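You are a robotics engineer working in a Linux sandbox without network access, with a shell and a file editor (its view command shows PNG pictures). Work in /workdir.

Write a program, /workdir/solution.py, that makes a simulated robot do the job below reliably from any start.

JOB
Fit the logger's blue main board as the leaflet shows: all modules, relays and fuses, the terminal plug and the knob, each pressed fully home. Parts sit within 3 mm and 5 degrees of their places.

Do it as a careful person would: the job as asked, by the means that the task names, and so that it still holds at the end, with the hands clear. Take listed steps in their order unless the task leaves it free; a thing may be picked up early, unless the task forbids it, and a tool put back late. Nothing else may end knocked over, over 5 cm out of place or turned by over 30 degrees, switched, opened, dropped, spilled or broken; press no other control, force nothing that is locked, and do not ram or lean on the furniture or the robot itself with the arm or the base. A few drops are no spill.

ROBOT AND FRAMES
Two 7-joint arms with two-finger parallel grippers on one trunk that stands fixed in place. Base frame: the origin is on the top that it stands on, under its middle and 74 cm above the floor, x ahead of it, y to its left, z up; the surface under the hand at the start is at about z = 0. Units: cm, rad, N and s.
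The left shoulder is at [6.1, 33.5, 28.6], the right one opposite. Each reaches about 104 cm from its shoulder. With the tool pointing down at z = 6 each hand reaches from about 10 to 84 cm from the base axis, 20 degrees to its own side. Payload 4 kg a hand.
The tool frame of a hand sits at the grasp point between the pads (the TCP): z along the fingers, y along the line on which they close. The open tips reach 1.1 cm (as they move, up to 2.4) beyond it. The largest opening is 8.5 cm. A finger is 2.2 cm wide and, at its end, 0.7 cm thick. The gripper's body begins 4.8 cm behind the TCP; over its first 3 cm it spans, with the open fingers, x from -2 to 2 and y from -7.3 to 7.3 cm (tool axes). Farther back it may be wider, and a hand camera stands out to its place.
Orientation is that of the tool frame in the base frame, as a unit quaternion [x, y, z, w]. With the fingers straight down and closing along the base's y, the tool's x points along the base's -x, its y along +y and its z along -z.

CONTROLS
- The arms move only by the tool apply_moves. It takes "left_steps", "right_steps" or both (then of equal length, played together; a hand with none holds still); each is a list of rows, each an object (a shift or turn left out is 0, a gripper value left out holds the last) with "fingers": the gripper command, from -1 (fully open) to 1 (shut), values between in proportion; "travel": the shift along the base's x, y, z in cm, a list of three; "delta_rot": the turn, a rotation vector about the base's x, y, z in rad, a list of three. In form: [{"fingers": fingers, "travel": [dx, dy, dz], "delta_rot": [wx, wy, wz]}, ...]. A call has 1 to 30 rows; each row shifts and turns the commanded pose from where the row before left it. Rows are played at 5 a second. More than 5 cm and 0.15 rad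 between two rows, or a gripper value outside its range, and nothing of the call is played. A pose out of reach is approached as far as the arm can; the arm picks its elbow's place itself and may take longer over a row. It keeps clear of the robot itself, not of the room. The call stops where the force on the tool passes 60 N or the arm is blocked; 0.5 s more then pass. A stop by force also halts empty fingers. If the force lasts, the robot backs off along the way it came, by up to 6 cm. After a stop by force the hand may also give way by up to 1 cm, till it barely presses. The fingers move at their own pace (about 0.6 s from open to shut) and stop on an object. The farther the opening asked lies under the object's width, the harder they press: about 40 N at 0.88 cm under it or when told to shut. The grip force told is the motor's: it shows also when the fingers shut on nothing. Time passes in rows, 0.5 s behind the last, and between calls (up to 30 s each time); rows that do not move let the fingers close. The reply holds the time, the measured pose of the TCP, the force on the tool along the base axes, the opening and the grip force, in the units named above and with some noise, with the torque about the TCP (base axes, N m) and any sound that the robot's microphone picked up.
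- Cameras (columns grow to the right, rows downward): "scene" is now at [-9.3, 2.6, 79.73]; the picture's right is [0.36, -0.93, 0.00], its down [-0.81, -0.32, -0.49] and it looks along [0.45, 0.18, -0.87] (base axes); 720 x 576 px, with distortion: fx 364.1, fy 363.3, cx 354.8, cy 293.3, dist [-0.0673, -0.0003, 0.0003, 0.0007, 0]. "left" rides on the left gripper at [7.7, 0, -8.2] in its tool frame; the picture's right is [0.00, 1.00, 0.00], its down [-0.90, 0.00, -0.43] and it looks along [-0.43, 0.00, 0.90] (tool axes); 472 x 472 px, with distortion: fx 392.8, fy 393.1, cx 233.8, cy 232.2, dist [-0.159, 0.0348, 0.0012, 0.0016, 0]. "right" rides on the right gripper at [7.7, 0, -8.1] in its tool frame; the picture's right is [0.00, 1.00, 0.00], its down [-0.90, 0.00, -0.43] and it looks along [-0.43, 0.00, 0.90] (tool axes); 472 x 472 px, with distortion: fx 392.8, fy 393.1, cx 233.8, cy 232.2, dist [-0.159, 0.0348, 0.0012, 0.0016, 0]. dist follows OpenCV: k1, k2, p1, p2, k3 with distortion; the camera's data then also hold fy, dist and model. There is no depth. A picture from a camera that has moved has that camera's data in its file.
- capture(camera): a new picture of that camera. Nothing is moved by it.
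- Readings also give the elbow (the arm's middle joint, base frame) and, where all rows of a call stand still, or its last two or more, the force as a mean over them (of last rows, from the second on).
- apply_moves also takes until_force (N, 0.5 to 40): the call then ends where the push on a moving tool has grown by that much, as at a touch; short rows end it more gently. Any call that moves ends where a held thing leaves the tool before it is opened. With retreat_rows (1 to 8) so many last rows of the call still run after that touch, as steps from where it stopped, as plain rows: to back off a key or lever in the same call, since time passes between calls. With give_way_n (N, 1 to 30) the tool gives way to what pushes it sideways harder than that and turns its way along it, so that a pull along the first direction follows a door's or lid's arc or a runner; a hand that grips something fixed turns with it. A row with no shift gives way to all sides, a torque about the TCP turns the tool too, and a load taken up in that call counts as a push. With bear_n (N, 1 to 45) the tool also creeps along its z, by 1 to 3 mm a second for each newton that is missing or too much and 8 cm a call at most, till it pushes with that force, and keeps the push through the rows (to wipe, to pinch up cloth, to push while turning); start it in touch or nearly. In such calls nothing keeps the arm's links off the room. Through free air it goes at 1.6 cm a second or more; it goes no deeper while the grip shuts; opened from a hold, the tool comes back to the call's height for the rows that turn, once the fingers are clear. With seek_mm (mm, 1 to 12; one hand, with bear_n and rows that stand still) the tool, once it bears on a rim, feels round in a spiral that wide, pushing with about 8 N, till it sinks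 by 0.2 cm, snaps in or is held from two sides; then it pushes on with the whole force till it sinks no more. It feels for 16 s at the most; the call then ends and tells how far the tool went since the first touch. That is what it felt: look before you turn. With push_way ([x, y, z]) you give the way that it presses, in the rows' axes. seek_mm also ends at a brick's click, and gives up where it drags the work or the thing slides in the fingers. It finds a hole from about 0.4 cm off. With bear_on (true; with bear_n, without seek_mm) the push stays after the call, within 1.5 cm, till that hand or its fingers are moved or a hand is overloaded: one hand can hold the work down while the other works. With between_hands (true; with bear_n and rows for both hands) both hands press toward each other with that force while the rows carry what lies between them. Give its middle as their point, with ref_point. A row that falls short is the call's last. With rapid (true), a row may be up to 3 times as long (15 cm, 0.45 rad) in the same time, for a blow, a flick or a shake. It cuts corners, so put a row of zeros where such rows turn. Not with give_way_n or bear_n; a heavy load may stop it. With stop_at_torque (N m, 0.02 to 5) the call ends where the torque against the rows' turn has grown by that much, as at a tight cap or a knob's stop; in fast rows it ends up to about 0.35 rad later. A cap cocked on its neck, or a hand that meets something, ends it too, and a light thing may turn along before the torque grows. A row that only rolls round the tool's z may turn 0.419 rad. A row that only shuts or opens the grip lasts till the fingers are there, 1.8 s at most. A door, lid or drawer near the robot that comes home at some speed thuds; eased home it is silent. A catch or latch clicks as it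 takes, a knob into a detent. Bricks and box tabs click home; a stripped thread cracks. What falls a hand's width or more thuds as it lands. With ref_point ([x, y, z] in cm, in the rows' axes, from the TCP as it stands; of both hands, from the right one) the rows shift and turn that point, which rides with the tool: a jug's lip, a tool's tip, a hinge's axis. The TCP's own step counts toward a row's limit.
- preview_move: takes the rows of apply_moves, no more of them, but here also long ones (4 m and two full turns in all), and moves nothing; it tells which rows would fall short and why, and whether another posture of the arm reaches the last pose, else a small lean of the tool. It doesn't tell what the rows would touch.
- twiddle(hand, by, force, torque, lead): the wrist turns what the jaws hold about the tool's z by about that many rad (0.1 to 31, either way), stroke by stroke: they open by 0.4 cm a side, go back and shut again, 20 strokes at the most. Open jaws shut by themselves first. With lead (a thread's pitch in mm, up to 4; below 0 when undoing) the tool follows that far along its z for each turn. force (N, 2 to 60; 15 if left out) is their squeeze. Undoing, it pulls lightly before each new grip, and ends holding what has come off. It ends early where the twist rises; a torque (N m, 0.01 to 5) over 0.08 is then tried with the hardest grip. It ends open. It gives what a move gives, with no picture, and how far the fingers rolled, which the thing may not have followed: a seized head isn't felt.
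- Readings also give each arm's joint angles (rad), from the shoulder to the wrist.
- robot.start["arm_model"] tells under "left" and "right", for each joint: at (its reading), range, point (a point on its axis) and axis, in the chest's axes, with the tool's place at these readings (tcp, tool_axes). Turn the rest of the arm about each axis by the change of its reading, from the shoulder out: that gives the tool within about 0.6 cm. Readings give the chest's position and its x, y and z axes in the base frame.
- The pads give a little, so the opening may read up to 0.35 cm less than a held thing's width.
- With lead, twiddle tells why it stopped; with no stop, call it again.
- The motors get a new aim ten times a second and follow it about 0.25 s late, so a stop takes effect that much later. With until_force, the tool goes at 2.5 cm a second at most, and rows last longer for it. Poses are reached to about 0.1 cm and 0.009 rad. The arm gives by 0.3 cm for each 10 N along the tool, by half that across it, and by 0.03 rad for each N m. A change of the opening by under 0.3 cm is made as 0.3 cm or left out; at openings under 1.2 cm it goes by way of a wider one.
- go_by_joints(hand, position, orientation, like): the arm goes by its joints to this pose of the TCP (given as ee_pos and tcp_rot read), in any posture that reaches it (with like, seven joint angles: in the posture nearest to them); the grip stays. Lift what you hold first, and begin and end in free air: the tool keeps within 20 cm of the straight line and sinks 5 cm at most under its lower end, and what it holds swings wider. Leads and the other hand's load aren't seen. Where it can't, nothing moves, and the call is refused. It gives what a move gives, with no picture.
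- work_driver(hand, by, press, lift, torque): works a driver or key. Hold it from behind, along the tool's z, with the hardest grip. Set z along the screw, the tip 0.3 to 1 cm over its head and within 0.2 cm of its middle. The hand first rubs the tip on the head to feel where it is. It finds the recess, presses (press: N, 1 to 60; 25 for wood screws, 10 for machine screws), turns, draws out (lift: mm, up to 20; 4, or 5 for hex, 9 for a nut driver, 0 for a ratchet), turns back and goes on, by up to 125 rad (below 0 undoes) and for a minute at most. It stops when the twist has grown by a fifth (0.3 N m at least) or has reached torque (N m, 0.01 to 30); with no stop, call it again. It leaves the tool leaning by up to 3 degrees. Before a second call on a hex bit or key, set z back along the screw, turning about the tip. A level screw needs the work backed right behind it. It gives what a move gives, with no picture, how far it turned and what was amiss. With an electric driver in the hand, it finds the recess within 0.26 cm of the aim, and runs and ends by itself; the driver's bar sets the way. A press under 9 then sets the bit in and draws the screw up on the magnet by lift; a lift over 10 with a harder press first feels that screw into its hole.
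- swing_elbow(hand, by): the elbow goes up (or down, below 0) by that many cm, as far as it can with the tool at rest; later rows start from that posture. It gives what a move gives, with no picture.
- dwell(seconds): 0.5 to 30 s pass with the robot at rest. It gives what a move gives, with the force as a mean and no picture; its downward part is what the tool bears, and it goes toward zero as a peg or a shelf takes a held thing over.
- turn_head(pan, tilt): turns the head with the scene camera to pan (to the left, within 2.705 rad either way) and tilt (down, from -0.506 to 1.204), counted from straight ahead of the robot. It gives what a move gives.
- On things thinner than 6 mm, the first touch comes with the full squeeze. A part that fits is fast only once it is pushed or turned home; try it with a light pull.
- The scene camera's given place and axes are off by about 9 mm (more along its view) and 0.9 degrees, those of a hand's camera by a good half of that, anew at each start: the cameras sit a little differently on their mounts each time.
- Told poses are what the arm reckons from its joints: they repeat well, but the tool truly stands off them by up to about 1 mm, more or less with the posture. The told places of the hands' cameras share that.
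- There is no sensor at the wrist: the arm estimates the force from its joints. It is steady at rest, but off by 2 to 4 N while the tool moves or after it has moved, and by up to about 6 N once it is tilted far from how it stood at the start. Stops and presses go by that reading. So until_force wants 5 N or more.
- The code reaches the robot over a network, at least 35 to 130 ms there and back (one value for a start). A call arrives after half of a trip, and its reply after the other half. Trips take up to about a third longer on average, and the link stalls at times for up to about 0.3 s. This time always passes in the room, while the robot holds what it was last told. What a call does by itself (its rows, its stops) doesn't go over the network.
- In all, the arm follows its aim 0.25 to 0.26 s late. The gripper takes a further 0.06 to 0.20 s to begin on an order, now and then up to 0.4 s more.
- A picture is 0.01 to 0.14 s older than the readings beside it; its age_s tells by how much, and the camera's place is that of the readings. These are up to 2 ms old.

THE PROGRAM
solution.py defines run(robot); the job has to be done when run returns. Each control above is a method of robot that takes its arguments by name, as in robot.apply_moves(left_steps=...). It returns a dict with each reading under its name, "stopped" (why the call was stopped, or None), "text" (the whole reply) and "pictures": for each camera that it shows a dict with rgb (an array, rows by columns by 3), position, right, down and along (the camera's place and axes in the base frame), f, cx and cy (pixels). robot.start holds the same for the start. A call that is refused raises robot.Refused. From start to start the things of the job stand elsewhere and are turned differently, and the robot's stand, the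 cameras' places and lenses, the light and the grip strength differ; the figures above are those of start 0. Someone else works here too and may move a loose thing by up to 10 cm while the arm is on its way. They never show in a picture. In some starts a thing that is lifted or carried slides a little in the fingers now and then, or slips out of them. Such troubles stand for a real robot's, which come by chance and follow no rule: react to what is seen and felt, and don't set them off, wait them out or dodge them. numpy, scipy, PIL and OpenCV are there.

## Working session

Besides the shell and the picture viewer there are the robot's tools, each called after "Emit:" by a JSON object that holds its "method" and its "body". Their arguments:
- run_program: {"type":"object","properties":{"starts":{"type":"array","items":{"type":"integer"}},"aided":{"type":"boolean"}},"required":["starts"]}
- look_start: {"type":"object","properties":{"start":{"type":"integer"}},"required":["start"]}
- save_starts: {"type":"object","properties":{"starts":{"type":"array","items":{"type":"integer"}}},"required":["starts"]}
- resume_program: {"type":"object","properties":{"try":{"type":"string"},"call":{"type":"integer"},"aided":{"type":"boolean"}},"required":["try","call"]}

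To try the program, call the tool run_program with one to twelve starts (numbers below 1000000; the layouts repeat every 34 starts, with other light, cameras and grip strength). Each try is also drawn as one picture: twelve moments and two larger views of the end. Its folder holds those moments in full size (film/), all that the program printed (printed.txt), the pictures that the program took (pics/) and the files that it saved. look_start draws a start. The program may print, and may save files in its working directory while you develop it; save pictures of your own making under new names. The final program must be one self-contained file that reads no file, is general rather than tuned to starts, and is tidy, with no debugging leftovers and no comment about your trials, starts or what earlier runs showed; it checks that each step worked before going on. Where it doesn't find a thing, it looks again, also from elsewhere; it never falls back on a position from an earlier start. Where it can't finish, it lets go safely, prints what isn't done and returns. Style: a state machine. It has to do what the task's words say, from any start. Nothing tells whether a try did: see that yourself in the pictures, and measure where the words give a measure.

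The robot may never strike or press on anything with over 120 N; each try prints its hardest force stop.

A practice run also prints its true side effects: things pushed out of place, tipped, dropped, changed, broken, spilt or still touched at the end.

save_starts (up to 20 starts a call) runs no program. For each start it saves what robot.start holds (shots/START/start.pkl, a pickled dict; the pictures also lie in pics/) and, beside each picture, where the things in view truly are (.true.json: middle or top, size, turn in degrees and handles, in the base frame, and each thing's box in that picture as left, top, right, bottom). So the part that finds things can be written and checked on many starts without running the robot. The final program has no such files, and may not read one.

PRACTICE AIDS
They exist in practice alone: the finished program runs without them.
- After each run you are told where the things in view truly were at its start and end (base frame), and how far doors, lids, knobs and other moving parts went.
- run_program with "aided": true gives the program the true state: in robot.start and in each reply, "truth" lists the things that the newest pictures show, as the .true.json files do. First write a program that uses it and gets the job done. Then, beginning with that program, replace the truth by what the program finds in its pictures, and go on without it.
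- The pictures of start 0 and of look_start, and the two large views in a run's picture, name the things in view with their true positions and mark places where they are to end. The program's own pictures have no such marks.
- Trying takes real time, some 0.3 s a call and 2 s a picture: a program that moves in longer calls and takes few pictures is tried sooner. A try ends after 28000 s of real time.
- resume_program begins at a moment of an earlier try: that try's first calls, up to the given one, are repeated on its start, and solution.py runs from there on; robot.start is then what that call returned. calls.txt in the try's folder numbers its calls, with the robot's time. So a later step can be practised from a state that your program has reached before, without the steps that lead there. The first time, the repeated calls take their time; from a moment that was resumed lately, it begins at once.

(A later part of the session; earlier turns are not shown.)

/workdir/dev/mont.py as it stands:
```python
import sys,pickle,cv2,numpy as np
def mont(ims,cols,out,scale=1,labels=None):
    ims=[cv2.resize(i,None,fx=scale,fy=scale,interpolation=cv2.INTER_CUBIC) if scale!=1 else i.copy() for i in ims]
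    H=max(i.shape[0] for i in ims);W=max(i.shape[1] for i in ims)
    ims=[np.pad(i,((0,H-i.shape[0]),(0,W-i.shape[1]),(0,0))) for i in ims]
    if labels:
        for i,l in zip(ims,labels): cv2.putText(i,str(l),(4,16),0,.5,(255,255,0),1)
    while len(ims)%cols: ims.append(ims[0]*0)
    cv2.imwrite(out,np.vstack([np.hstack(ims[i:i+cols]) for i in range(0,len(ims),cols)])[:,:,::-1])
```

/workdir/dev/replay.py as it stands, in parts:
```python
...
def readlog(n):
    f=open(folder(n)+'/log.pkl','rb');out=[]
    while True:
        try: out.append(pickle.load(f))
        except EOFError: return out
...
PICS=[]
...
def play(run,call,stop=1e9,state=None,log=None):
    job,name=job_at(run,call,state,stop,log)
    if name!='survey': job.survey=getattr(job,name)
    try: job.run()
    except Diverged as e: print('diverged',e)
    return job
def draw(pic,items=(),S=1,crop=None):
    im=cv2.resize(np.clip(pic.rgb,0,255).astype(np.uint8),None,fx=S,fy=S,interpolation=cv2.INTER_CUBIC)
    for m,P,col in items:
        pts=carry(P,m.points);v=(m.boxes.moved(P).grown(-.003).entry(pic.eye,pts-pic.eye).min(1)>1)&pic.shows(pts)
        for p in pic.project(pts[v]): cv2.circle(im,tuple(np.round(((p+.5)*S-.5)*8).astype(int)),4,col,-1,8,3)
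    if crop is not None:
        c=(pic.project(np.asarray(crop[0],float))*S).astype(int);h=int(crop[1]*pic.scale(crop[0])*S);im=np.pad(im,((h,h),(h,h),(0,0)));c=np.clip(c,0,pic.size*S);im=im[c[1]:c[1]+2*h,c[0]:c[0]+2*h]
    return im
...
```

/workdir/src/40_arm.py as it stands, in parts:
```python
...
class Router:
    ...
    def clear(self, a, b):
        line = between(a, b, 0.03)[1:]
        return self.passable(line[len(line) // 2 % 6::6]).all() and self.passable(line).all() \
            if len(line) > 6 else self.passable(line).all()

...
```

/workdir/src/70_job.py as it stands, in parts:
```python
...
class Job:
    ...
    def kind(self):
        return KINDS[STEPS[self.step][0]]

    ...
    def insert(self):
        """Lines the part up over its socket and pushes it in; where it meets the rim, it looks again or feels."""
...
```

View /workdir/viz/a.png

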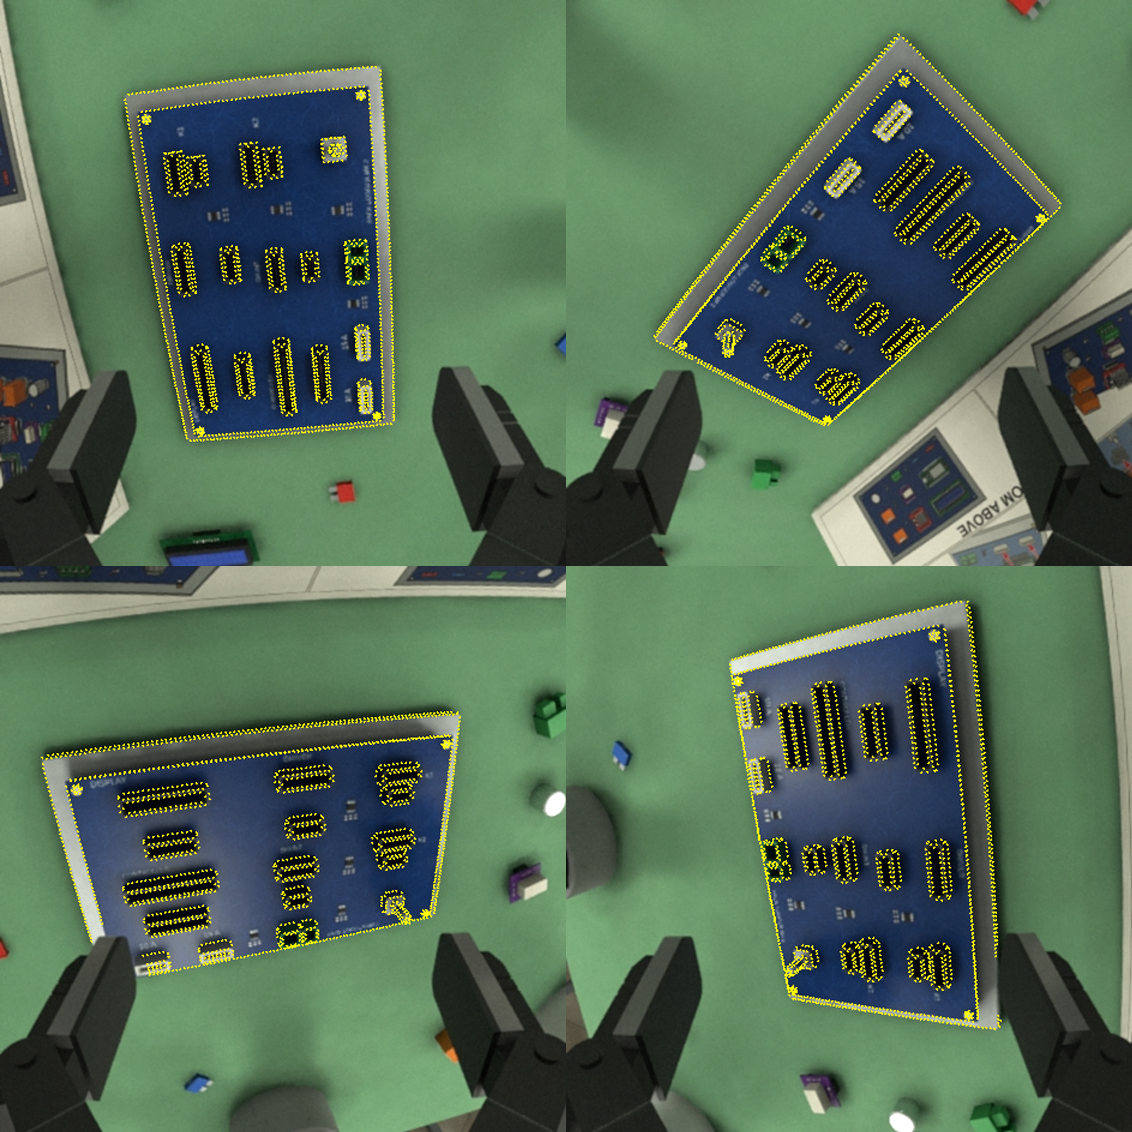

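```bash
cd /workdir; sed -n 150,440p runs/013_start4/printed.txt | grep -v '^\[\(find\|plan\|next_step\|carry\)\|   board\|shut w 0.00' | sed 's/; the commanded pose.*//; s/the force on the tool changed by as much as was asked/FORCE/; s/{.until_force.: [^}]*}//' | cut -c1-150 | sed -n 1,235p
```

```text
   follow_board [ 0.04  0.01  0.01 -0.16  0.07 -0.05] sup 0.67
     #238 rel [ 0.   -0.03  1.33  0.14 -0.32 -0.1 ] F [1.0, -0.1, -0.2] w 2.0 
     #239 rel [-0.02  0.02  1.1   0.25  0.24  0.31] F [1.1, -0.4, 0.5] w 2.0 
     #240 rel [ 0.02 -0.03  0.93 -0.4   0.27 -0.17] F [1.9, 0.0, 0.3] w 2.0 
     #241 heard snap
     #241 rel [ 0.01  0.01 -0.01 -0.24  0.1  -0.18] F [-1.3, -2.7, 15.1] w 2.0 
     #242 rel [ 0.01  0.   -0.01 -0.24  0.1  -0.18] F [0.3, -0.8, 6.7] w 2.0 
     #243 rel [ 0.01  0.   -0.01 -0.24  0.1  -0.18] F [1.1, 0.1, 2.5] w 2.0 
[verify] step 2 #245 pic 237 t 496 real 254 (robot 174)
   follow_board [-0.01  0.04  0.01  0.12 -0.01  0.03] sup 0.68
   is_home 2 True [-0.    0.01 -0.04 -0.18  0.35 -0.04] sup 0.80 n 577 pic 248
[inspect] step 3 #248 pic 248 t 499 real 256 (robot 175)
   measure shunt (25.04 -19.19 -0.02 y108.7 t0.3) g38.5 q0.81 s0.68 n289 sc0.75 lead 5.90 TRUE d[-0.07  0.1  -0.05] y109 t0 pic 255
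   settle table (25.04 -19.20 -0.01 y108.7 t0.0)  TRUE d[-0.06  0.1  -0.03] y109 t0
   plan left w2.20 0>0 board (28.33 0.96 2.07 y-85.0 t0.1) cost 2.2
[pick] step 3 #256 pic 256 t 511 real 266 (robot 180)
   confirm True (24.95 -19.18 -0.01 y108.3 t0.0)  TRUE d[-0.15  0.12 -0.03] y109 t0 pic 263
     #267 shut w 2.20 F [-0.8, -2.1, 0.7]
   held [-0.    0.03  0.02 -0.19 -0.62  0.29] sup 0.56 n 84 pic 269
[insert] step 3 #272 pic 269 t 548 real 279 (robot 192)
   held [-0.01 -0.11  0.    0.14  0.01 -0.28] sup 0.71 n 96 pic 273
   follow_board [-0.04  0.04 -0.04 -0.06  0.2   0.08] sup 0.82
     #274 rel [-0.01 -0.07  1.56 -0.17  0.01 -0.07] F [-1.1, 1.5, -0.2] w 2.2 
   held [ 0.01 -0.02  0.02  0.11  0.24 -0.18] sup 0.85 n 112 pic 275
   follow_board [ 0.02 -0.    0.    0.01 -0.09  0.02] sup 0.75
     #276 rel [-0.01 -0.03  1.34 -0.02  0.11  0.08] F [-1.2, 1.0, -0.4] w 2.2 
     #277 rel [ 0.   -0.01  1.08  0.55  0.09 -0.37] F [-0.5, 0.3, -0.3] w 2.2 
     #278 rel [ 0.01 -0.02  0.96 -0.02  0.11  0.2 ] F [-0.2, -1.4, -0.5] w 2.2 
     #279 apply_moves STOP stopped in row 15 (left hand): FORCE
     #279 rel [ 0.05  0.07  0.68 -0.27 -0.22  0.2 ] F [-0.5, 1.0, 0.9] w 2.2 
     #280 rel [ 0.03 -0.05  1.55 -0.15 -0.22  0.2 ] F [-1.2, -1.6, -1.8] w 2.2 
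   held [-0.01  0.02  0.   -0.02  0.38  0.06] sup 0.83 n 112 pic 281
   follow_board [ 0.    0.01  0.01  0.   -0.01 -0.  ] sup 0.75
     #282 rel [-0.07 -0.06  1.31  0.13  0.33  0.03] F [0.2, -2.5, -0.2] w 2.2 
     #283 rel [ 0.01  0.02  1.09  0.11 -0.12 -0.43] F [-0.4, -0.2, 1.9] w 2.2 
     #284 rel [ 0.02  0.02  1.01  0.11 -0.13  0.14] F [-0.1, -0.2, 1.8] w 2.2 
     #285 heard snap
     #285 rel [ 0.03  0.06 -0.06 -0.1   0.34  0.03] F [-1.6, 2.8, 15.1] w 2.2 
     #286 rel [ 0.03  0.06 -0.06 -0.1   0.34  0.03] F [-0.7, 1.5, 8.4] w 2.2 
     #287 rel [ 0.03  0.06 -0.05 -0.1   0.34  0.03] F [-0.1, 0.5, 3.7] w 2.2 
[verify] step 3 #289 pic 281 t 569 real 292 (robot 204)
   follow_board [-0.04 -0.05  0.02 -0.06  0.12 -0.04] sup 0.69
   is_home 3 True [-0.   -0.01 -0.1  -0.54  0.66  0.1 ] sup 0.77 n 154 pic 291
[inspect] step 4 #291 pic 291 t 571 real 293 (robot 205)
   measure relay (32.83 -28.32 0.95 y-168.2 t89.0) g63.7 q0.91 s0.66 n294 sc0.78 lead 2.74 TRUE d[-0.07  0.18 -0.12] y-168 t90 pic 297
   settle table (32.81 -28.32 1.07 y-168.5 t90.0)  TRUE d[-0.07  0.17 -0.03] y-168 t90
   plan right w2.78 65h>25l board (34.43 -4.93 2.04 y-84.9 t0.2) cost 6.7
[pick] step 4 #298 pic 298 t 582 real 302 (robot 209)
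   confirm True (32.80 -28.52 1.07 y-168.3 t90.0)  TRUE d[-0.09 -0.02 -0.03] y-168 t90 pic 308
     #312 shut w 2.79 F [-0.7, -3.2, -0.1]
   held [ 0.02 -0.    0.01  0.02 -0.83 -0.02] sup 0.80 n 102 pic 314
[insert] step 4 #317 pic 314 t 625 real 317 (robot 224)
   held [ 0.03 -0.02  0.   -0.09  0.04  0.07] sup 0.83 n 106 pic 318
   follow_board [ 0.07  0.    0.03  0.03 -0.01 -0.08] sup 0.67
     #319 rel [ 0.03 -0.05  1.63 -0.11  0.15 -0.04] F [0.9, -2.1, -1.0] w 2.79 
   held [ 0.01 -0.04  0.    0.06 -0.01 -0.11] sup 0.79 n 101 pic 320
   follow_board [ 0.01  0.01  0.03  0.01  0.04 -0.  ] sup 0.63
     #321 rel [-0.01  0.01  1.32  0.01 -0.24  0.02] F [1.6, -1.7, -0.3] w 2.79 
     #322 rel [-0.01 -0.03  1.08 -0.08  0.24  0.04] F [1.5, -2.4, 0.2] w 2.79 
     #323 rel [ 0.01 -0.01  0.98 -0.1  -0.23  0.02] F [1.2, -2.9, 0.6] w 2.79 
     #324 heard snap
     #324 rel [-0.02  0.03 -0.02 -0.56 -0.05  0.22] F [-1.7, -4.7, 18.2] w 2.79 
     #325 rel [-0.02  0.04 -0.02 -0.34 -0.09  0.11] F [-0.1, -2.9, 7.2] w 2.79 
     #326 rel [-0.01  0.05 -0.02 -0.1  -0.23  0.02] F [0.5, -2.2, 2.4] w 2.79 
[verify] step 4 #328 pic 320 t 640 real 326 (robot 232)
   follow_board [-0.   -0.02 -0.04  0.    0.04  0.03] sup 0.60
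   is_home 4 True [-0.01  0.03 -0.01  1.    0.02  0.2 ] sup 0.77 n 158 pic 330
[inspect] step 5 #330 pic 330 t 641 real 327 (robot 233)
   measure relay (8.99 -19.08 0.88 y-140.5 t90.0) g65.8 q0.83 s0.73 n367 sc0.78 lead 4.12 TRUE d[ 0.06  0.12 -0.22] y-140 t90 pic 342
   settle table (8.99 -19.07 1.08 y-139.9 t90.0)  TRUE d[ 0.05  0.11 -0.02] y-140 t90
   plan left w2.78 0>0 table (23.94 -21.00 1.08 y-90.0 t90.0) cost 2.8
[pick] step 5 #343 pic 343 t 668 real 343 (robot 242)
   confirm True (8.75 -18.98 1.07 y-140.7 t90.0)  TRUE d[-0.18  0.22 -0.03] y-140 t90 pic 347
     #351 shut w 2.79 F [-0.3, -2.3, 0.5]
   held [-0.02 -0.01 -0.01  0.02 -1.86  0.02] sup 0.68 n 75 pic 353
     #354 go_by_joints STOP stopped (left hand): the held thing left the tool
  !! SETBACK in carry step 5 #354: stopped (left hand): the held thing left the tool
[recover] step 5 #354 pic 353 t 690 real 350 (robot 248)
   + blue fuse (7.02 6.74 0.19 y139.8 t88.4) TRUE d[-0.16  0.07  0.01] y140 t88 pic 358
[inspect] step 5 #361 pic 361 t 704 real 363 (robot 254)
   measure relay (16.91 -20.83 0.80 y-114.5 t90.7) g66.9 q0.89 s0.62 n282 sc0.75 lead 1.16 TRUE d[-0.05 -0.03 -0.33] y-114 t90 pic 367
   settle propped (16.91 -20.83 0.80 y-114.5 t90.7)  TRUE d[-0.05 -0.03 -0.33] y-114 t90
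   plan right w2.78 61h>30l board (30.12 -5.33 2.07 y-85.0 t0.3) cost 7.1
[pick] step 5 #368 pic 368 t 721 real 379 (robot 262)
   confirm True (17.04 -20.86 0.81 y-114.7 t90.8)  TRUE d[ 0.08 -0.05 -0.32] y-114 t90 pic 376
     #380 shut w 2.79 F [1.7, -1.9, -1.5]
   held [ 0.09  0.01  0.04 -0.12 -0.68  0.2 ] sup 0.90 n 82 pic 382
[insert] step 5 #390 pic 382 t 780 real 408 (robot 287)
   held [ 0.01 -0.04 -0.02  0.02  1.53 -0.02] sup 0.83 n 80 pic 391
   follow_board [ 0.02  0.03  0.07  0.1  -0.09 -0.06] sup 0.73
     #392 rel [ 0.05 -0.07  1.57  0.05 -0.34 -0.08] F [0.2, -1.5, 0.5] w 2.79 
   held [-0.01 -0.01 -0.    0.02  0.06 -0.04] sup 0.57 n 43 pic 393
   follow_board [ 0.02  0.    0.02 -0.01 -0.05  0.06] sup 0.81
     #394 rel [-0.03  0.06  1.32  0.2   0.21  0.46] F [0.2, -0.8, 0.1] w 2.79 
     #395 rel [-0.04  0.04  1.12 -0.38  0.31 -0.15] F [-0.3, -1.4, 0.4] w 2.79 
     #396 rel [ 0.02  0.    0.94  0.17 -0.41 -0.08] F [1.1, -2.0, 1.3] w 2.79 
     #397 heard snap
     #397 rel [ 0.01 -0.18 -0.17 -0.3  -0.39 -0.08] F [-3.8, -4.2, 13.0] w 2.79 
     #398 rel [ 0.01 -0.17 -0.17 -0.19 -0.39 -0.08] F [-3.0, -3.2, 6.1] w 2.79 
[verify] step 5 #400 pic 393 t 794 real 417 (robot 296)
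   follow_board [-0.01  0.01 -0.02  0.04  0.02 -0.03] sup 0.63
   is_home 5 True [-0.   -0.04 -0.06 -1.23 -0.11 -0.18] sup 0.80 n 156 pic 402
[inspect] step 6 #402 pic 402 t 796 real 418 (robot 297)
   measure red fuse (25.43 20.34 0.21 y-80.5 t88.8) g14.2 q0.78 s0.88 n296 sc0.83 lead inf TRUE d[-0.    0.08  0.03] y-80 t88 pic 409
   settle table (25.44 20.34 0.19 y-80.5 t88.4)  TRUE d[0.   0.08 0.02] y-80 t88
   plan right w1.90 53h>35l board (23.59 9.99 2.29 y95.0 t0.2) cost 6.9
[pick] step 6 #410 pic 410 t 809 real 426 (robot 301)
   confirm True (25.47 20.23 0.19 y-79.8 t88.4)  TRUE d[ 0.04 -0.04  0.02] y-80 t88 pic 418
     #422 shut w 1.92 F [0.5, -1.4, 0.5]
   held [ 0.03 -0.01  0.02 -0.12  0.1   0.17] sup 0.74 n 86 pic 424
[insert] step 6 #427 pic 424 t 848 real 439 (robot 314)
   held [ 0.06  0.12  0.03 -0.35 -0.29  0.38] sup 0.91 n 109 pic 428
   follow_board [ 0.01 -0.1  -0.13 -0.19 -0.07  0.04] sup 0.74
     #429 rel [-0.03  0.06  1.41  0.05 -0.15 -0.25] F [3.7, -1.8, 2.3] w 1.92 
   held [-0.02 -0.01 -0.03 -0.17  0.31  0.24] sup 0.95 n 112 pic 430
   follow_board [ 0.01 -0.02  0.03 -0.07 -0.   -0.01] sup 0.67
     #431 rel [ 0.02 -0.06  1.26 -0.13 -0.08  0.13] F [2.5, -1.3, 1.3] w 1.92 
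     #432 rel [-0.01  0.    1.01 -0.13 -0.08  0.13] F [1.7, -0.8, 0.7] w 1.92 
     #433 rel [-0.02 -0.02  0.8  -0.13 -0.08  0.13] F [0.9, -1.2, 1.6] w 1.92 
     #434 heard snap
     #434 rel [ 0.06  0.02 -0.07 -0.49  0.09 -0.15] F [1.8, -1.3, 10.0] w 1.92 
     #435 rel [ 0.06  0.02 -0.07 -0.23  0.11 -0.04] F [1.9, -0.5, 6.3] w 1.92 
[verify] step 6 #437 pic 430 t 861 real 448 (robot 323)
   follow_board [-0.05  0.05 -0.   -0.01 -0.   -0.  ] sup 0.78
   is_home 6 True [-0.02  0.02 -0.05  1.85 -0.26 -0.26] sup 0.78 n 93 pic 440
[inspect] step 7 #440 pic 440 t 865 real 450 (robot 324)
   measure blue fuse (7.16 6.65 0.11 y139.3 t88.3) g17.8 q0.97 s0.82 n280 sc0.89 lead inf TRUE d[-0.02 -0.03 -0.07] y140 t88 pic 449
   settle table (7.17 6.65 0.18 y139.6 t88.4)  TRUE d[-0.01 -0.03  0.  ] y140 t88
   plan right w1.90 43l>45h board (23.90 5.94 2.15 y-85.0 t0.2) cost 7.1
[pick] step 7 #450 pic 450 t 884 real 461 (robot 331)
   confirm True (7.21 6.65 0.18 y140.3 t88.4)  TRUE d[ 0.02 -0.02  0.  ] y140 t88 pic 453
     #457 shut w 1.92 F [-1.4, -2.1, 0.0]
   held [-0.05 -0.   -0.04 -0.09  0.12  0.14] sup 0.68 n 44 pic 459
[insert] step 7 #462 pic 459 t 909 real 474 (robot 344)
   held [-0.01 -0.   -0.01 -0.17 -0.15  0.28] sup 0.74 n 48 pic 463
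   follow_board [-0.01  0.02  0.04  0.04 -0.11  0.06] sup 0.86
     #464 rel [ 0.02 -0.03  1.48  0.05 -0.15 -0.17] F [0.2, -1.4, 0.5] w 1.92 
   held [ 0.02  0.    0.01 -0.02 -0.35  0.03] sup 0.70 n 46 pic 465
   follow_board [ 0.    0.01  0.06  0.04 -0.25  0.04] sup 0.90
     #466 rel [-0.03  0.02  1.27 -0.21 -0.14  0.37] F [0.9, -0.7, 0.5] w 1.92 
     #467 rel [ 0.01 -0.04  0.95 -0.19  0.35 -0.21] F [0.1, -0.7, 0.7] w 1.92 
     #468 rel [ 0.   -0.02  0.86  0.15 -0.23 -0.1 ] F [-0.5, -1.3, 1.2] w 1.92 
     #469 heard snap
     #469 rel [-0.07 -0.    0.07 -0.46 -0.01  0.07] F [1.1, -4.0, 15.6] w 1.92 
     #470 rel [-0.08  0.    0.07 -0.1   0.03 -0.08] F [0.5, -2.1, 8.1] w 1.92 
     #471 rel [-0.07  0.    0.08  0.15 -0.08 -0.03] F [0.3, -1.5, 4.0] w 1.92 
[verify] step 7 #473 pic 465 t 923 real 486 (robot 356)
   follow_board [ 0.03 -0.06 -0.11 -0.07  0.29 -0.07] sup 0.71
   is_home 7 True [-0.01 -0.   -0.03  0.46 -0.76 -0.28] sup 0.63 n 76 pic 476
[inspect] step 8 #476 pic 476 t 928 real 489 (robot 358)
   measure plug (39.60 -16.77 0.67 y-58.3 t90.7) g34.7 q0.96 s0.57 n207 sc0.76 lead 0.34 TRUE d[-0.07  0.04 -0.14] y-58 t90 pic 483
   settle table (39.58 -16.79 0.73 y-58.4 t90.0)  TRUE d[-0.09  0.02 -0.07] y-58 t90
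   plan left w2.39 35l>55h table (22.00 -21.00 0.00 y-45.0 t0.0) cost 5.3
[pick] step 8 #484 pic 484 t 940 real 501 (robot 364)
   confirm True (39.46 -16.83 0.73 y-58.5 t90.0)  TRUE d[-0.21 -0.02 -0.07] y-58 t90 pic 492
     #496 shut w 2.41 F [0.4, -1.2, -0.5]
   held [ 0.   -0.    0.01 -0.12  0.93  0.15] sup 0.91 n 58 pic 498
[set_down] step 8 #501 pic 498 t 982 real 516 (robot 378)
   held [ 0.01 -0.    0.01  0.06 -0.97 -0.08] sup 0.64 n 41 pic 502
     #503 rel [-0.03 -0.05  1.86 -0.23  0.2  -0.06] F [-3.3, -1.1, 0.3] w 2.41 
     #504 rel [ 0.03  0.    0.36  0.09 -0.1  -0.12] F [-1.3, -0.7, 2.4] w 2.41 
     #505 apply_moves STOP stopped in row 6 (left hand): FORCE
     #505 rel [ 0.02  0.02  0.37  0.09 -0.1  -0.12] F [-0.6, -2.1, 2.2] w 2.41 
[inspect] step 8 #507 pic 502 t 991 real 520 (robot 382)
   measure plug (22.19 -21.06 -0.39 y-44.8 t0.9) g17.1 q0.60 s0.54 n123 sc0.57 lead 0.30 TRUE d[ 0.17  0.04 -0.45] y-45 t0 pic 513
   settle propped (22.19 -21.06 -0.39 y-44.8 t0.9)  TRUE d[ 0.17  0.04 -0.45] y-45 t0
   plan left w2.39 1>0 board (24.50 0.55 2.04 y-85.0 t0.1) cost 1.9
[pick] step 8 #514 pic 514 t 1000 real 527 (robot 385)
   confirm True (22.19 -21.05 -0.39 y-45.3 t0.8)  TRUE d[ 0.17  0.05 -0.45] y-45 t0 pic 517
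     #521 shut w 2.44 F [2.1, -1.1, -0.6]
   held [-0.04  0.05 -0.02  0.03  2.54 -0.11] sup 0.68 n 52 pic 523
[insert] step 8 #524 pic 523 t 1019 real 534 (robot 392)
   held [ 0.03 -0.01  0.03  0.05 -0.16 -0.06] sup 0.57 n 43 pic 525
   follow_board [-0.03  0.12 -0.03  0.31  0.08  0.07] sup 0.74
     #526 rel [-0.02  0.05  1.64 -0.01  0.05 -0.02] F [0.1, -0.9, 0.9] w 2.44 
   held [ 0.03 -0.01  0.03 -0.01  0.45  0.02] sup 0.67 n 51 pic 527
   follow_board [ 0.02  0.01 -0.    0.06  0.06  0.01] sup 0.67
     #528 rel [ 0.06 -0.02  1.24  0.05 -0.03  0.08] F [0.8, -0.1, 0.8] w 2.44 
     #529 rel [-0.06  0.    1.15  0.05 -0.02 -0.04] F [-0.2, -0.3, -0.2] w 2.44 
     #530 rel [ 0.07 -0.01  0.97  0.05 -0.02 -0.04] F [0.7, 0.2, 0.9] w 2.44 
     #531 apply_moves STOP stopped in row 19 (left hand): FORCE
     #531 rel [ 0.05  0.01  0.42 -0.18 -0.01  0.08] F [-1.2, 0.0, -1.8] w 2.41 
     #532 rel [ 0.   -0.01  1.54 -0.18 -0.01 -0.04] F [-1.3, -1.1, -3.3] w 2.41 
   held [-0.01  0.01 -0.01 -0.02  0.6   0.01] sup 0.58 n 44 pic 533
   follow_board [ 0.01  0.01 -0.    0.01  0.01  0.03] sup 0.68
     #534 rel [-0.05 -0.01  1.32  0.16  0.3  -0.06] F [-0.4, -1.0, -0.1] w 2.41 
     #535 rel [-0.04 -0.03  1.05  0.03 -0.04 -0.07] F [-1.0, 0.0, 0.4] w 2.41 
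     #536 rel [ 0.03  0.    0.97  0.03 -0.04  0.04] F [-0.1, -0.9, 0.6] w 2.41 
     #537 apply_moves STOP stopped in row 19 (left hand): FORCE
     #537 rel [ 0.06  0.02  0.4  -0.09 -0.26 -0.08] F [1.0, -0.2, 0.5] w 2.41 
[press] step 8 #539 pic 533 t 1040 real 552 (robot 409)
[verify] step 8 #545 pic 533 t 1053 real 558 (robot 416)
   follow_board [ 0.06  0.04  0.02 -0.04 -0.07  0.04] sup 0.70
   is_home 8 True [-0.   -0.    0.06 -0.08  0.4  -0.07] sup 0.43 n 48 pic 548
[inspect] step 9 #548 pic 548 t 1057 real 561 (robot 418)
   measure knob (32.29 -18.90 -0.18 y114.2 t0.9) g18.3 q0.70 s0.65 n237 sc0.67 lead 17.01 TRUE d[-0.12  0.11 -0.24] y-103 t0 pic 557
   settle table (32.26 -18.95 0.00 y116.9 t0.0)  TRUE d[-0.14  0.05 -0.06] y-103 t0
   plan right w2.02 5l>5l board (26.07 -5.99 3.19 y-84.8 t0.3) cost 1.7
[pick] step 9 #558 pic 558 t 1076 real 582 (robot 428)
   confirm True (32.40 -18.90 0.00 y120.2 t0.0)  TRUE d[-0.    0.1  -0.06] y-103 t0 pic 562
     #566 shut w 2.00 F [1.0, 0.9, 1.8]
   held [-0.03 -0.07 -0.02  0.02 -0.9  -0.03] sup 0.48 n 43 pic 568
[insert] step 9 #571 pic 568 t 1107 real 595 (robot 440)
   held [-0.03  0.11 -0.02 -0.02 -0.79  0.  ] sup 0.48 n 39 pic 572
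   follow_board [-0.08 -0.13  0.02 -0.13  0.07 -0.05] sup 0.69
     #573 rel [-0.02  0.01  1.96  0.04  0.31  0.27] F [-1.2, -1.1, 3.3] w 2.0 
   held [-0.04  0.02 -0.02 -0.09 -0.37  0.03] sup 0.48 n 36 pic 574
   follow_board [ 0.01  0.02  0.02  0.08  0.05 -0.01] sup 0.62
     #575 rel [-0.   -0.02  1.79 -0.03 -0.21 -0.22] F [0.0, 0.2, 3.6] w 2.0 
     #576 rel [ 0.    0.    1.39 -0.03 -0.21 -0.22] F [0.9, 0.7, 2.4] w 2.0 
     #577 rel [-0.03 -0.    1.38 -0.01  0.23  0.36] F [0.3, -0.1, 1.7] w 2.0 
     #578 rel [ 0.02 -0.03 -0.17  0.22  0.22  0.25] F [-1.1, -2.9, 13.7] w 2.0 
     #579 rel [ 0.02 -0.03 -0.15  0.11  0.23  0.25] F [-0.4, -1.9, 6.8] w 2.0 
     #580 rel [ 0.02 -0.03 -0.14  0.11  0.23  0.25] F [-0.1, -1.5, 4.0] w 2.0 
[press] step 9 #582 pic 574 t 1122 real 605 (robot 450)
     #587 apply_moves STOP stopped in row 30 (right hand): FORCE
     #587 heard snap
[verify] step 9 #588 pic 574 t 1135 real 611 (robot 456)
   follow_board [-0.01 -0.07 -0.03 -0.11  0.03 -0.01] sup 0.64
   is_home 9 False [-0.02 -0.02 -0.3  -2.04  1.61  0.11] sup 0.75 n 159 pic 591
  !! SETBACK in verify step 9 #591: the part is not home
[recover] step 9 #591 pic 591 t 1139 real 613 (robot 458)
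[inspect] step 9 #592 pic 592 t 1139 real 614 (robot 458)
   measure knob (29.05 -7.70 1.18 y-140.2 t47.2) g3.4 q-0.00 s0.29 n42 sc0.14 lead 9.07 TRUE d[ 2.45 -1.35 -2.15] y52 t0 pic 600
[inspect] step 9 #602 pic 602 t 1158 real 626 (robot 466)
   measure knob (26.84 -6.02 3.95 y128.3 t39.1) g1.7 q-0.06 s0.22 n36 sc0.08 lead 9.17 TRUE d[0.33 0.02 0.7 ] y52 t0 pic 607
[inspect] step 9 #610 pic 610 t 1177 real 639 (robot 473)
   measure knob (26.63 -5.12 3.14 y53.0 t13.0) g-3.7 q-0.74 s0.15 n52 sc-0.49 lead 8.33 TRUE d[0.45 1.15 0.06] y52 t0 pic 616
[inspect] step 9 #619 pic 619 t 1196 real 652 (robot 481)
   measure knob (25.98 -6.02 3.40 y-106.4 t5.1) g1.6 q0.07 s0.71 n95 sc0.32 lead 10.17 TRUE d[-0.08  0.13  0.34] y52 t0 pic 624
[inspect] step 9 #626 pic 626 t 1212 real 663 (robot 488)
   measure knob (32.27 -4.52 7.09 y168.3 t104.2) g-0.4 q-1.00 s0.57 n26 sc-0.75 lead 0.00 TRUE d[6.05 0.9  2.99] y52 t0 pic 632
[inspect] step 9 #635 pic 635 t 1231 real 676 (robot 496)
   measure knob (20.15 -21.95 4.55 y-89.7 t65.9) g-0.1 q-1.00 s0.06 n4 sc-0.75 lead 0.09 TRUE d[ -5.09 -15.8    0.99] y52 t0 pic 640
[inspect] step 9 #645 pic 645 t 1255 real 692 (robot 505)
```

```bash
cd /workdir; cat dev/exp1.py; cut -c1-130 runs/014_start4/printed.txt
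```

```text
from gather import *
np.set_printoptions(precision=3,suppress=True,linewidth=170)
class X(G):
    he=None
    def tool(s,h): return pose(Rotation.from_quat(s.last[h+'_tcp_rot']).as_matrix(),s.last[h+'_ee_pos'])
    def say(s,h,tag=''):
        l=s.last;print(tag,'t',l['time'],'p',np.array(l[h+'_ee_pos']),'F',l[h+'_contact_force'],l.get(h+'_mean force'),'w',l[h+'_width'],l[h+'_grip_force'],'STOP' if l['stopped'] else '',l['stopped'] or '',[x for x in l['text'].split('\n') if 'sound' in x.lower() or 'click' in x.lower()])
    def rows(s,h,rows,tag='',**kw):
        s.last=s.r.apply_moves(**{h+'_steps':rows},**kw);s.say(h,tag)
    def glide(s,h,T,step=2.,tag='',f=None,**kw):
        T0=s.tool(h);d=T[:3,3]-T0[:3,3];w=turn_vector(T[:3,:3]@T0[:3,:3].T)
        n=min(30,max(1,int(np.ceil(max(np.linalg.norm(d)/step,np.linalg.norm(w)/.1)))))
        row={'travel':(d/n).tolist(),'delta_rot':(w/n).tolist()}
        if f is not None: row['fingers']=f
        s.rows(h,[row]*n,tag,**kw);print('    err',difference(s.tool(h),T,T[:3,3]))
    def width(s,h,w): s.rows(h,[{'fingers':float(np.interp(w,[0,1.88,4.29,6.4,8.5],[1,.55,0,-.5,-1]))}],'width %.2f'%w)
    def pic(s,h,extra=Boxes(),tag=''):
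        s.cap(h,tag);return Picture(s.log[-1][2],s.he[h],blind=Boxes.join([hand_boxes(s.last[h+'_width'],.2)[:8].moved(s.tool(h)),extra]))
    def goto(s,h,T):
        o=s.options(h,T)
        if o is None: print('cannot');return False
        return s.goq(h,o[1])
    def true_pose(s,n,m):
        t=s.T[n];P=pose(turn(EZ*np.radians(t['yaw']))@turn(EX*np.radians(t['tilt'])),t['centre'])@pose(place=-m.middle)
        return raised(P,-m.boxes.moved(P).corners()[:,:,2].min())
DOWN=np.diag([-1.,1,-1])
[0.025 0.    0.    0.    0.    0.   ] | [ 0.08 -0.02  0.07] [-0.  0. -2.] [ 0.  0.  0. -3.  0.  3.  3.]
[0.05 0.   0.   0.   0.   0.  ] | [ 0.08 -0.02  0.07] [-0.  0. -2.] [ 0.  0.  0. -3.  0.  3.  3.]
[0.075 0.    0.    0.    0.    0.   ] | [ 0.08 -0.02  0.07] [-0.  0. -2.] [ 0.  0.  0. -3.  0.  3.  3.]
[0.1 0.  0.  0.  0.  0. ] | [ 0.21 -0.02  0.06] [-0.  0. -2.] [-2.  1.  0. -7.  0.  5.  5.]
[0.125 0.    0.    0.    0.    0.   ] | [ 0.2  -0.02  0.06] [-0.  0. -2.] [-2.  1.  0. -5.  0.  5.  5.]
[0.15 0.   0.   0.   0.   0.  ] | [ 0.2  -0.02  0.06] [-0.  0. -2.] [-2.  1.  0. -5.  0.  5.  5.]
[0.175 0.    0.    0.    0.    0.   ] | [ 0.2  -0.02  0.06] [-0.  0. -2.] [-2.  1.  0. -5.  0.  5.  5.]
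[0.2 0.  0.  0.  0.  0. ] | [ 0.2  -0.02  0.06] [-0.  0. -2.] [-2.  1.  0. -5.  0.  5.  5.]
[0.225 0.    0.    0.    0.    0.   ] | [0.3  0.01 0.06] [-0.  0. -2.] [-2.  3.  0. -9.  1.  7.  7.]
[0.25 0.   0.   0.   0.   0.  ] | [0.3  0.01 0.06] [-0.  0. -2.] [-2.  3.  0. -9.  1.  5.  5.]
[0.275 0.    0.    0.    0.    0.   ] | [0.3  0.01 0.06] [-0.  0. -2.] [-2.  3.  0. -9.  1.  5.  5.]
[0.3 0.  0.  0.  0.  0. ] | [0.3  0.01 0.06] [-0.  0. -2.] [-2.  3.  0. -9.  1.  5.  5.]
[0.275 0.    0.    0.    0.    0.   ] | [0.3  0.01 0.06] [-0.  0. -2.] [-2.  3.  0. -9.  1.  5.  5.]
[0.25 0.   0.   0.   0.   0.  ] | [0.3  0.01 0.06] [-0.  0. -2.] [-2.  3.  0. -9.  1.  5.  5.]
[0.225 0.    0.    0.    0.    0.   ] | [0.3  0.01 0.06] [-0.  0. -2.] [-2.  3.  0. -9.  1.  5.  5.]
[0.2 0.  0.  0.  0.  0. ] | [0.3  0.01 0.06] [-0.  0. -2.] [-2.  3.  0. -9.  1.  5.  5.]
[0.175 0.    0.    0.    0.    0.   ] | [ 0.19 -0.01  0.06] [-0.  0. -2.] [-2.  1.  0. -5.  0.  3.  5.]
[0.15 0.   0.   0.   0.   0.  ] | [0.2  0.   0.07] [-0.  0. -2.] [-2.  1.  0. -5.  0.  5.  5.]
[0.125 0.    0.    0.    0.    0.   ] | [0.2  0.   0.07] [-0.  0. -2.] [-2.  1.  0. -5.  0.  5.  5.]
[0.1 0.  0.  0.  0.  0. ] | [0.2  0.   0.07] [-0.  0. -2.] [-2.  1.  0. -5.  0.  5.  5.]
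[0.075 0.    0.    0.    0.    0.   ] | [0.2  0.   0.07] [-0.  0. -2.] [-2.  1.  0. -5.  0.  5.  5.]
[0.05 0.   0.   0.   0.   0.  ] | [ 0.07 -0.05  0.04] [-0.  0. -2.] [ 0.  0. -1. -3.  0.  3.  3.]
[0.025 0.    0.    0.    0.    0.   ] | [ 0.08 -0.05  0.05] [-0.  0. -2.] [ 0.  0. -1. -3.  0.  3.  3.]
[0. 0. 0. 0. 0. 0.] | [ 0.08 -0.05  0.04] [-0.  0. -2.] [ 0.  0. -1. -3.  0.  3.  3.]
[0.    0.025 0.    0.    0.    0.   ] | [ 0.08 -0.05  0.04] [-0.  0. -2.] [ 0.  0. -1. -3.  0.  3.  3.]
[0.   0.05 0.   0.   0.   0.  ] | [ 0.08 -0.05  0.04] [-0.  0. -2.] [ 0.  0. -1. -3.  0.  3.  3.]
[0.    0.075 0.    0.    0.    0.   ] | [ 0.08 -0.05  0.04] [-0.  0. -2.] [ 0.  0. -1. -3.  0.  3.  3.]
[0.  0.1 0.  0.  0.  0. ] | [0.09 0.08 0.06] [-0.  0. -2.] [-4.  0. -1. -2.  0.  1.  5.]
[0.    0.125 0.    0.    0.    0.   ] | [0.1  0.07 0.06] [-0.  0. -2.] [-4.  0.  0. -2.  0.  1.  5.]
[0.   0.15 0.   0.   0.   0.  ] | [0.09 0.07 0.06] [-0.  0. -2.] [-4.  0.  0. -2.  0.  1.  5.]
[0.    0.175 0.    0.    0.    0.   ] | [0.09 0.07 0.06] [-0.  0. -2.] [-4.  0.  0. -2.  0.  1.  5.]
[0.  0.2 0.  0.  0.  0. ] | [0.09 0.07 0.06] [-0.  0. -2.] [-4.  0.  0. -2.  0.  1.  5.]
[0.    0.225 0.    0.    0.    0.   ] | [0.06 0.19 0.05] [-0.  0. -2.] [-7. -2.  0.  0.  0.  1.  9.]
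[0.   0.25 0.   0.   0.   0.  ] | [0.07 0.18 0.05] [-0.  0. -2.] [-7. -2.  0.  0.  0.  1.  9.]
[0.   0.25 0.   2.   0.   0.  ] | [0.07 0.18 0.05] [-0.  0. -2.] [-7. -2.  0.  0.  0.  1.  9.]
[0.   0.25 0.   4.   0.   0.  ] | [0.07 0.18 0.05] [-0.  0. -2.] [-7. -2.  0.  0.  0.  1.  9.]
[0.   0.25 0.   6.   0.   0.  ] | [0.07 0.17 0.05] [10.  3. -2.] [ 5.  0.  4. -5.  7.  8. -4.]
[0.   0.25 0.   8.   0.   0.  ] | [0.07 0.17 0.04] [10.  3. -2.] [ 5.  0.  4. -3.  7.  8. -4.]
[ 0.    0.25  0.   10.    0.    0.  ] | [0.07 0.18 0.05] [10.  3. -0.] [ 5.  0.  4. -3.  7.  8. -4.]
[ 0.    0.25  0.   12.    0.    0.  ] | [0.07 0.17 0.05] [10.  3. -2.] [ 5.  0.  4. -3.  7.  8. -4.]
[ 0.    0.25  0.   14.    0.    0.  ] | [0.07 0.17 0.05] [10.  3. -2.] [ 5.  0.  4. -3.  7.  8. -4.]
[ 0.    0.25  0.   16.    0.    0.  ] | [0.08 0.15 0.04] [17.  5. -2.] [ 15.   3.   9.  -9.  14.  15. -16.]
[ 0.    0.25  0.   14.    0.    0.  ] | [0.07 0.17 0.04] [17.  5. -2.] [ 15.   3.   9.  -9.  14.  15. -16.]
[ 0.    0.25  0.   12.    0.    0.  ] | [0.06 0.18 0.03] [10.  3. -2.] [ 5.  0.  4. -3.  7.  8. -4.]
[ 0.    0.25  0.   10.    0.    0.  ] | [0.08 0.17 0.05] [10.  3. -2.] [ 5.  0.  4. -3.  7.  8. -4.]
[0.   0.25 0.   8.   0.   0.  ] | [0.07 0.17 0.04] [10.  3. -2.] [ 5.  0.  4. -3.  7.  8. -4.]
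[0.   0.25 0.   6.   0.   0.  ] | [0.07 0.17 0.04] [10.  3. -2.] [ 5.  0.  4. -3.  7.  8. -4.]
[0.   0.25 0.   4.   0.   0.  ] | [0.07 0.17 0.04] [10.  1. -0.] [ 5.  0.  4. -3.  7.  8. -4.]
[0.   0.25 0.   2.   0.   0.  ] | [0.07 0.19 0.04] [-0.  0. -2.] [-7. -2. -1.  0.  1.  1.  7.]
[0.   0.25 0.   0.   0.   0.  ] | [0.08 0.18 0.04] [-0.  0. -2.] [-7. -2. -1.  0.  1.  1.  7.]
[ 0.    0.25 -0.05  0.    0.    0.  ] | [0.07 0.18 0.04] [-0.  0. -2.] [-7. -2. -1.  0.  1.  1.  7.]
[ 0.    0.25 -0.1   0.    0.    0.  ] | [ 0.06  0.19 -0.09] [-0.  0. -2.] [-6.  1.  0.  2.  3. -2.  5.]
[ 0.    0.25 -0.15  0.    0.    0.  ] | [ 0.07  0.2  -0.07] [-0.  0. -2.] [-6.  1.  0.  2.  3. -2.  5.]
[ 0.    0.25 -0.2   0.    0.    0.  ] | [ 0.06  0.19 -0.19] [-0.  0. -2.] [-4.  3.  2.  2.  5. -6.  3.]
[ 0.    0.25 -0.25  0.    0.    0.  ] | [ 0.07  0.19 -0.17] [-0.  0. -2.] [-4.  3.  2.  2.  5. -6.  3.]
[ 0.    0.25 -0.3   0.    0.    0.  ] | [ 0.06  0.18 -0.27] [-0.  0. -2.] [-2.  7.  4.  4.  7. -9.  2.]
[ 0.    0.25 -0.35  0.    0.    0.  ] | [ 0.08  0.18 -0.26] [-0.  0. -2.] [-4.  5.  4.  4.  7. -9.  2.]
[ 0.    0.25 -0.4   0.    0.    0.  ] | [ 0.06  0.19 -0.38] [-0.  0. -2.] [ -2.   8.   4.   5.   8. -13.   0.]
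[ 0.    0.25 -0.45  0.    0.    0.  ] | [ 0.08  0.19 -0.37] [-0.  0. -2.] [ -2.   8.   4.   5.   8. -13.   0.]
[ 0.    0.25 -0.5   0.    0.    0.  ] | [ 0.06  0.17 -0.47] [-0.  0. -2.] [  0.  10.   6.   7.  10. -16.  -2.]
[ 0.    0.25 -0.55  0.    0.    0.  ] | [ 0.08  0.17 -0.46] [-0.  0. -2.] [  0.  10.   6.   5.  10. -16.  -2.]
[ 0.    0.25 -0.6   0.    0.    0.  ] | [ 0.06  0.16 -0.57] [-0.  0. -2.] [  1.  14.   7.   7.  14. -20.  -4.]
[ 0.    0.25 -0.65  0.    0.    0.  ] | [ 0.07  0.16 -0.56] [-0.  0. -2.] [  1.  14.   7.   7.  14. -20.  -4.]
[ 0.    0.25 -0.7   0.    0.    0.  ] | [ 0.07  0.18 -0.67] [-0.  0. -2.] [  3.  15.   9.   9.  15. -23.  -5.]
[ 0.    0.25 -0.7   0.    0.    0.  ] | [ 0.07  0.18 -0.66] [-0.  0. -2.] [  1.  15.   9.   9.  15. -23.  -5.]
[ 0.    0.25 -0.7   0.    0.    0.  ] | [ 0.07  0.18 -0.66] [-0.  0. -2.] [  1.  15.   9.   9.  15. -23.  -5.]
[ 0.    0.25 -0.7   0.    0.    0.  ] | [ 0.07  0.18 -0.66] [-0.  0. -2.] [  1.  15.   9.   9.  15. -23.  -5.]
```

```bash
cd /workdir; export OMP_NUM_THREADS=1 OPENBLAS_NUM_THREADS=1; cat > dev/t_q.py <<'E'
import sys;sys.path.insert(0,'/workdir/dev')
from replay import *
log=readlog(13)
np.set_printoptions(precision=3,suppress=True)
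for what in ('apply_moves','go_by_joints'):
  for hand in HANDS:
    P=np.array([o[hand+'_ee_pos'] for n,k,o in log if n==what and not isinstance(o,str) and (hand+'_steps' in k or k.get('hand')==hand) and not o['stopped']])
    per=np.linspace(.08,.14,6001)
    for ax in range(3):
        s=np.abs(np.exp(2j*np.pi*P[:,ax,None]/per).mean(0));print(what,hand,ax,len(P),'best period %.4f %.2f'%(per[s.argmax()],s.max()),'at .1: %.2f'%s[2000])
# commanded vs achieved for go_by_joints
E=np.array([np.r_[np.array(o[k['hand']+'_ee_pos'])-k['position'],(Rotation.from_quat(o[k['hand']+'_tcp_rot'])*Rotation.from_quat(k['orientation']).inv()).as_rotvec()*57] for n,k,o in log if n=='go_by_joints' and not isinstance(o,str) and not o['stopped']])
print(np.median(E,0),np.percentile(np.abs(E),[50,90,99],axis=0))
print(log[116][2]['text'])
E
python3 dev/t_q.py
```

```text
apply_moves left 0 103 best period 0.1169 0.28 at .1: 0.02
apply_moves left 1 103 best period 0.0902 0.28 at .1: 0.09
apply_moves left 2 103 best period 0.0849 0.22 at .1: 0.12
apply_moves right 0 91 best period 0.1061 0.29 at .1: 0.14
apply_moves right 1 91 best period 0.1235 0.31 at .1: 0.08
apply_moves right 2 91 best period 0.1385 0.31 at .1: 0.11
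go_by_joints left 0 132 best period 0.1164 0.25 at .1: 0.09
go_by_joints left 1 132 best period 0.0988 0.25 at .1: 0.03
go_by_joints left 2 132 best period 0.0938 0.20 at .1: 0.11
go_by_joints right 0 370 best period 0.1218 0.13 at .1: 0.06
go_by_joints right 1 370 best period 0.1343 0.13 at .1: 0.02
go_by_joints right 2 370 best period 0.1299 0.13 at .1: 0.02
[ 0.007  0.001 -0.003  0.003  0.006 -0.009] [[0.024 0.019 0.025 0.1   0.106 0.093]
 [0.06  0.049 0.056 0.228 0.23  0.218]
 [0.085 0.08  0.091 0.318 0.346 0.306]]
time: 257.5
left_ee_pos: [32.9, 8.3, 6.42]
left_tcp_rot: [0.673, 0.738, -0.027, 0.032]
left_contact_force: [0.9, -0.8, -0.3]
left_moment: [0.11, 0.19, -0.03]
left_width: 2.41
left_grip_force: 41.5
left_joint angles: [0.7, 0.508, 0.012, 2.168, -0.157, 0.41, -2.211]
left_elbow: [22.02, 20.2, 65.41]
right_ee_pos: [47.76, -61.38, 66.16]
right_tcp_rot: [0.894, -0.278, 0.337, 0.103]
right_contact_force: [-1.1, -1.3, -3.0]
right_moment: [-0.07, -0.42, -0.12]
right_width: 8.52
right_grip_force: 0.1
right_joint angles: [-0.625, 0.122, -0.033, 0.796, 0.009, 1.504, -0.007]
right_elbow: [9.8, -36.39, 70.32]
left joints allow a turn about the tool's z of: [6.283, -1.92]
chest position: [-0.0, 0.01, 28.59]
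chest axes: [[1.0, 0.0, 0.0], [0.0, 1.0, 0.0], [0.0, 0.0, 1.0]]
head pan, tilt: [0.04, 1.1]
stopped in row 16 (left hand): the force on the tool changed by as much as was asked; the commanded pose now lies on the row's line, as far along as the tool got
```

```bash
cd /workdir; export OMP_NUM_THREADS=1 OPENBLAS_NUM_THREADS=1; cat > dev/t_a.py <<'E'
import sys;sys.path.insert(0,'/workdir/dev')
from replay import *
log=readlog(13)
ims=[]
for a,b in ((89,96),(136,142),(476,483),(507,513)):
    PICS.clear();job=play(13,a,b,'inspect',log)
    for p in PICS[:2]:
        ims.append(cv2.resize(draw(p,[],3,(job.part.middle,job.part.kind.model.radius*1.15)),(400,400),interpolation=cv2.INTER_CUBIC))
mont([np.clip(i*1.5,0,255).astype(np.uint8) for i in ims],4,'viz/a.png')
E
python3 dev/t_a.py >/dev/null
```

```text
(no output)
```

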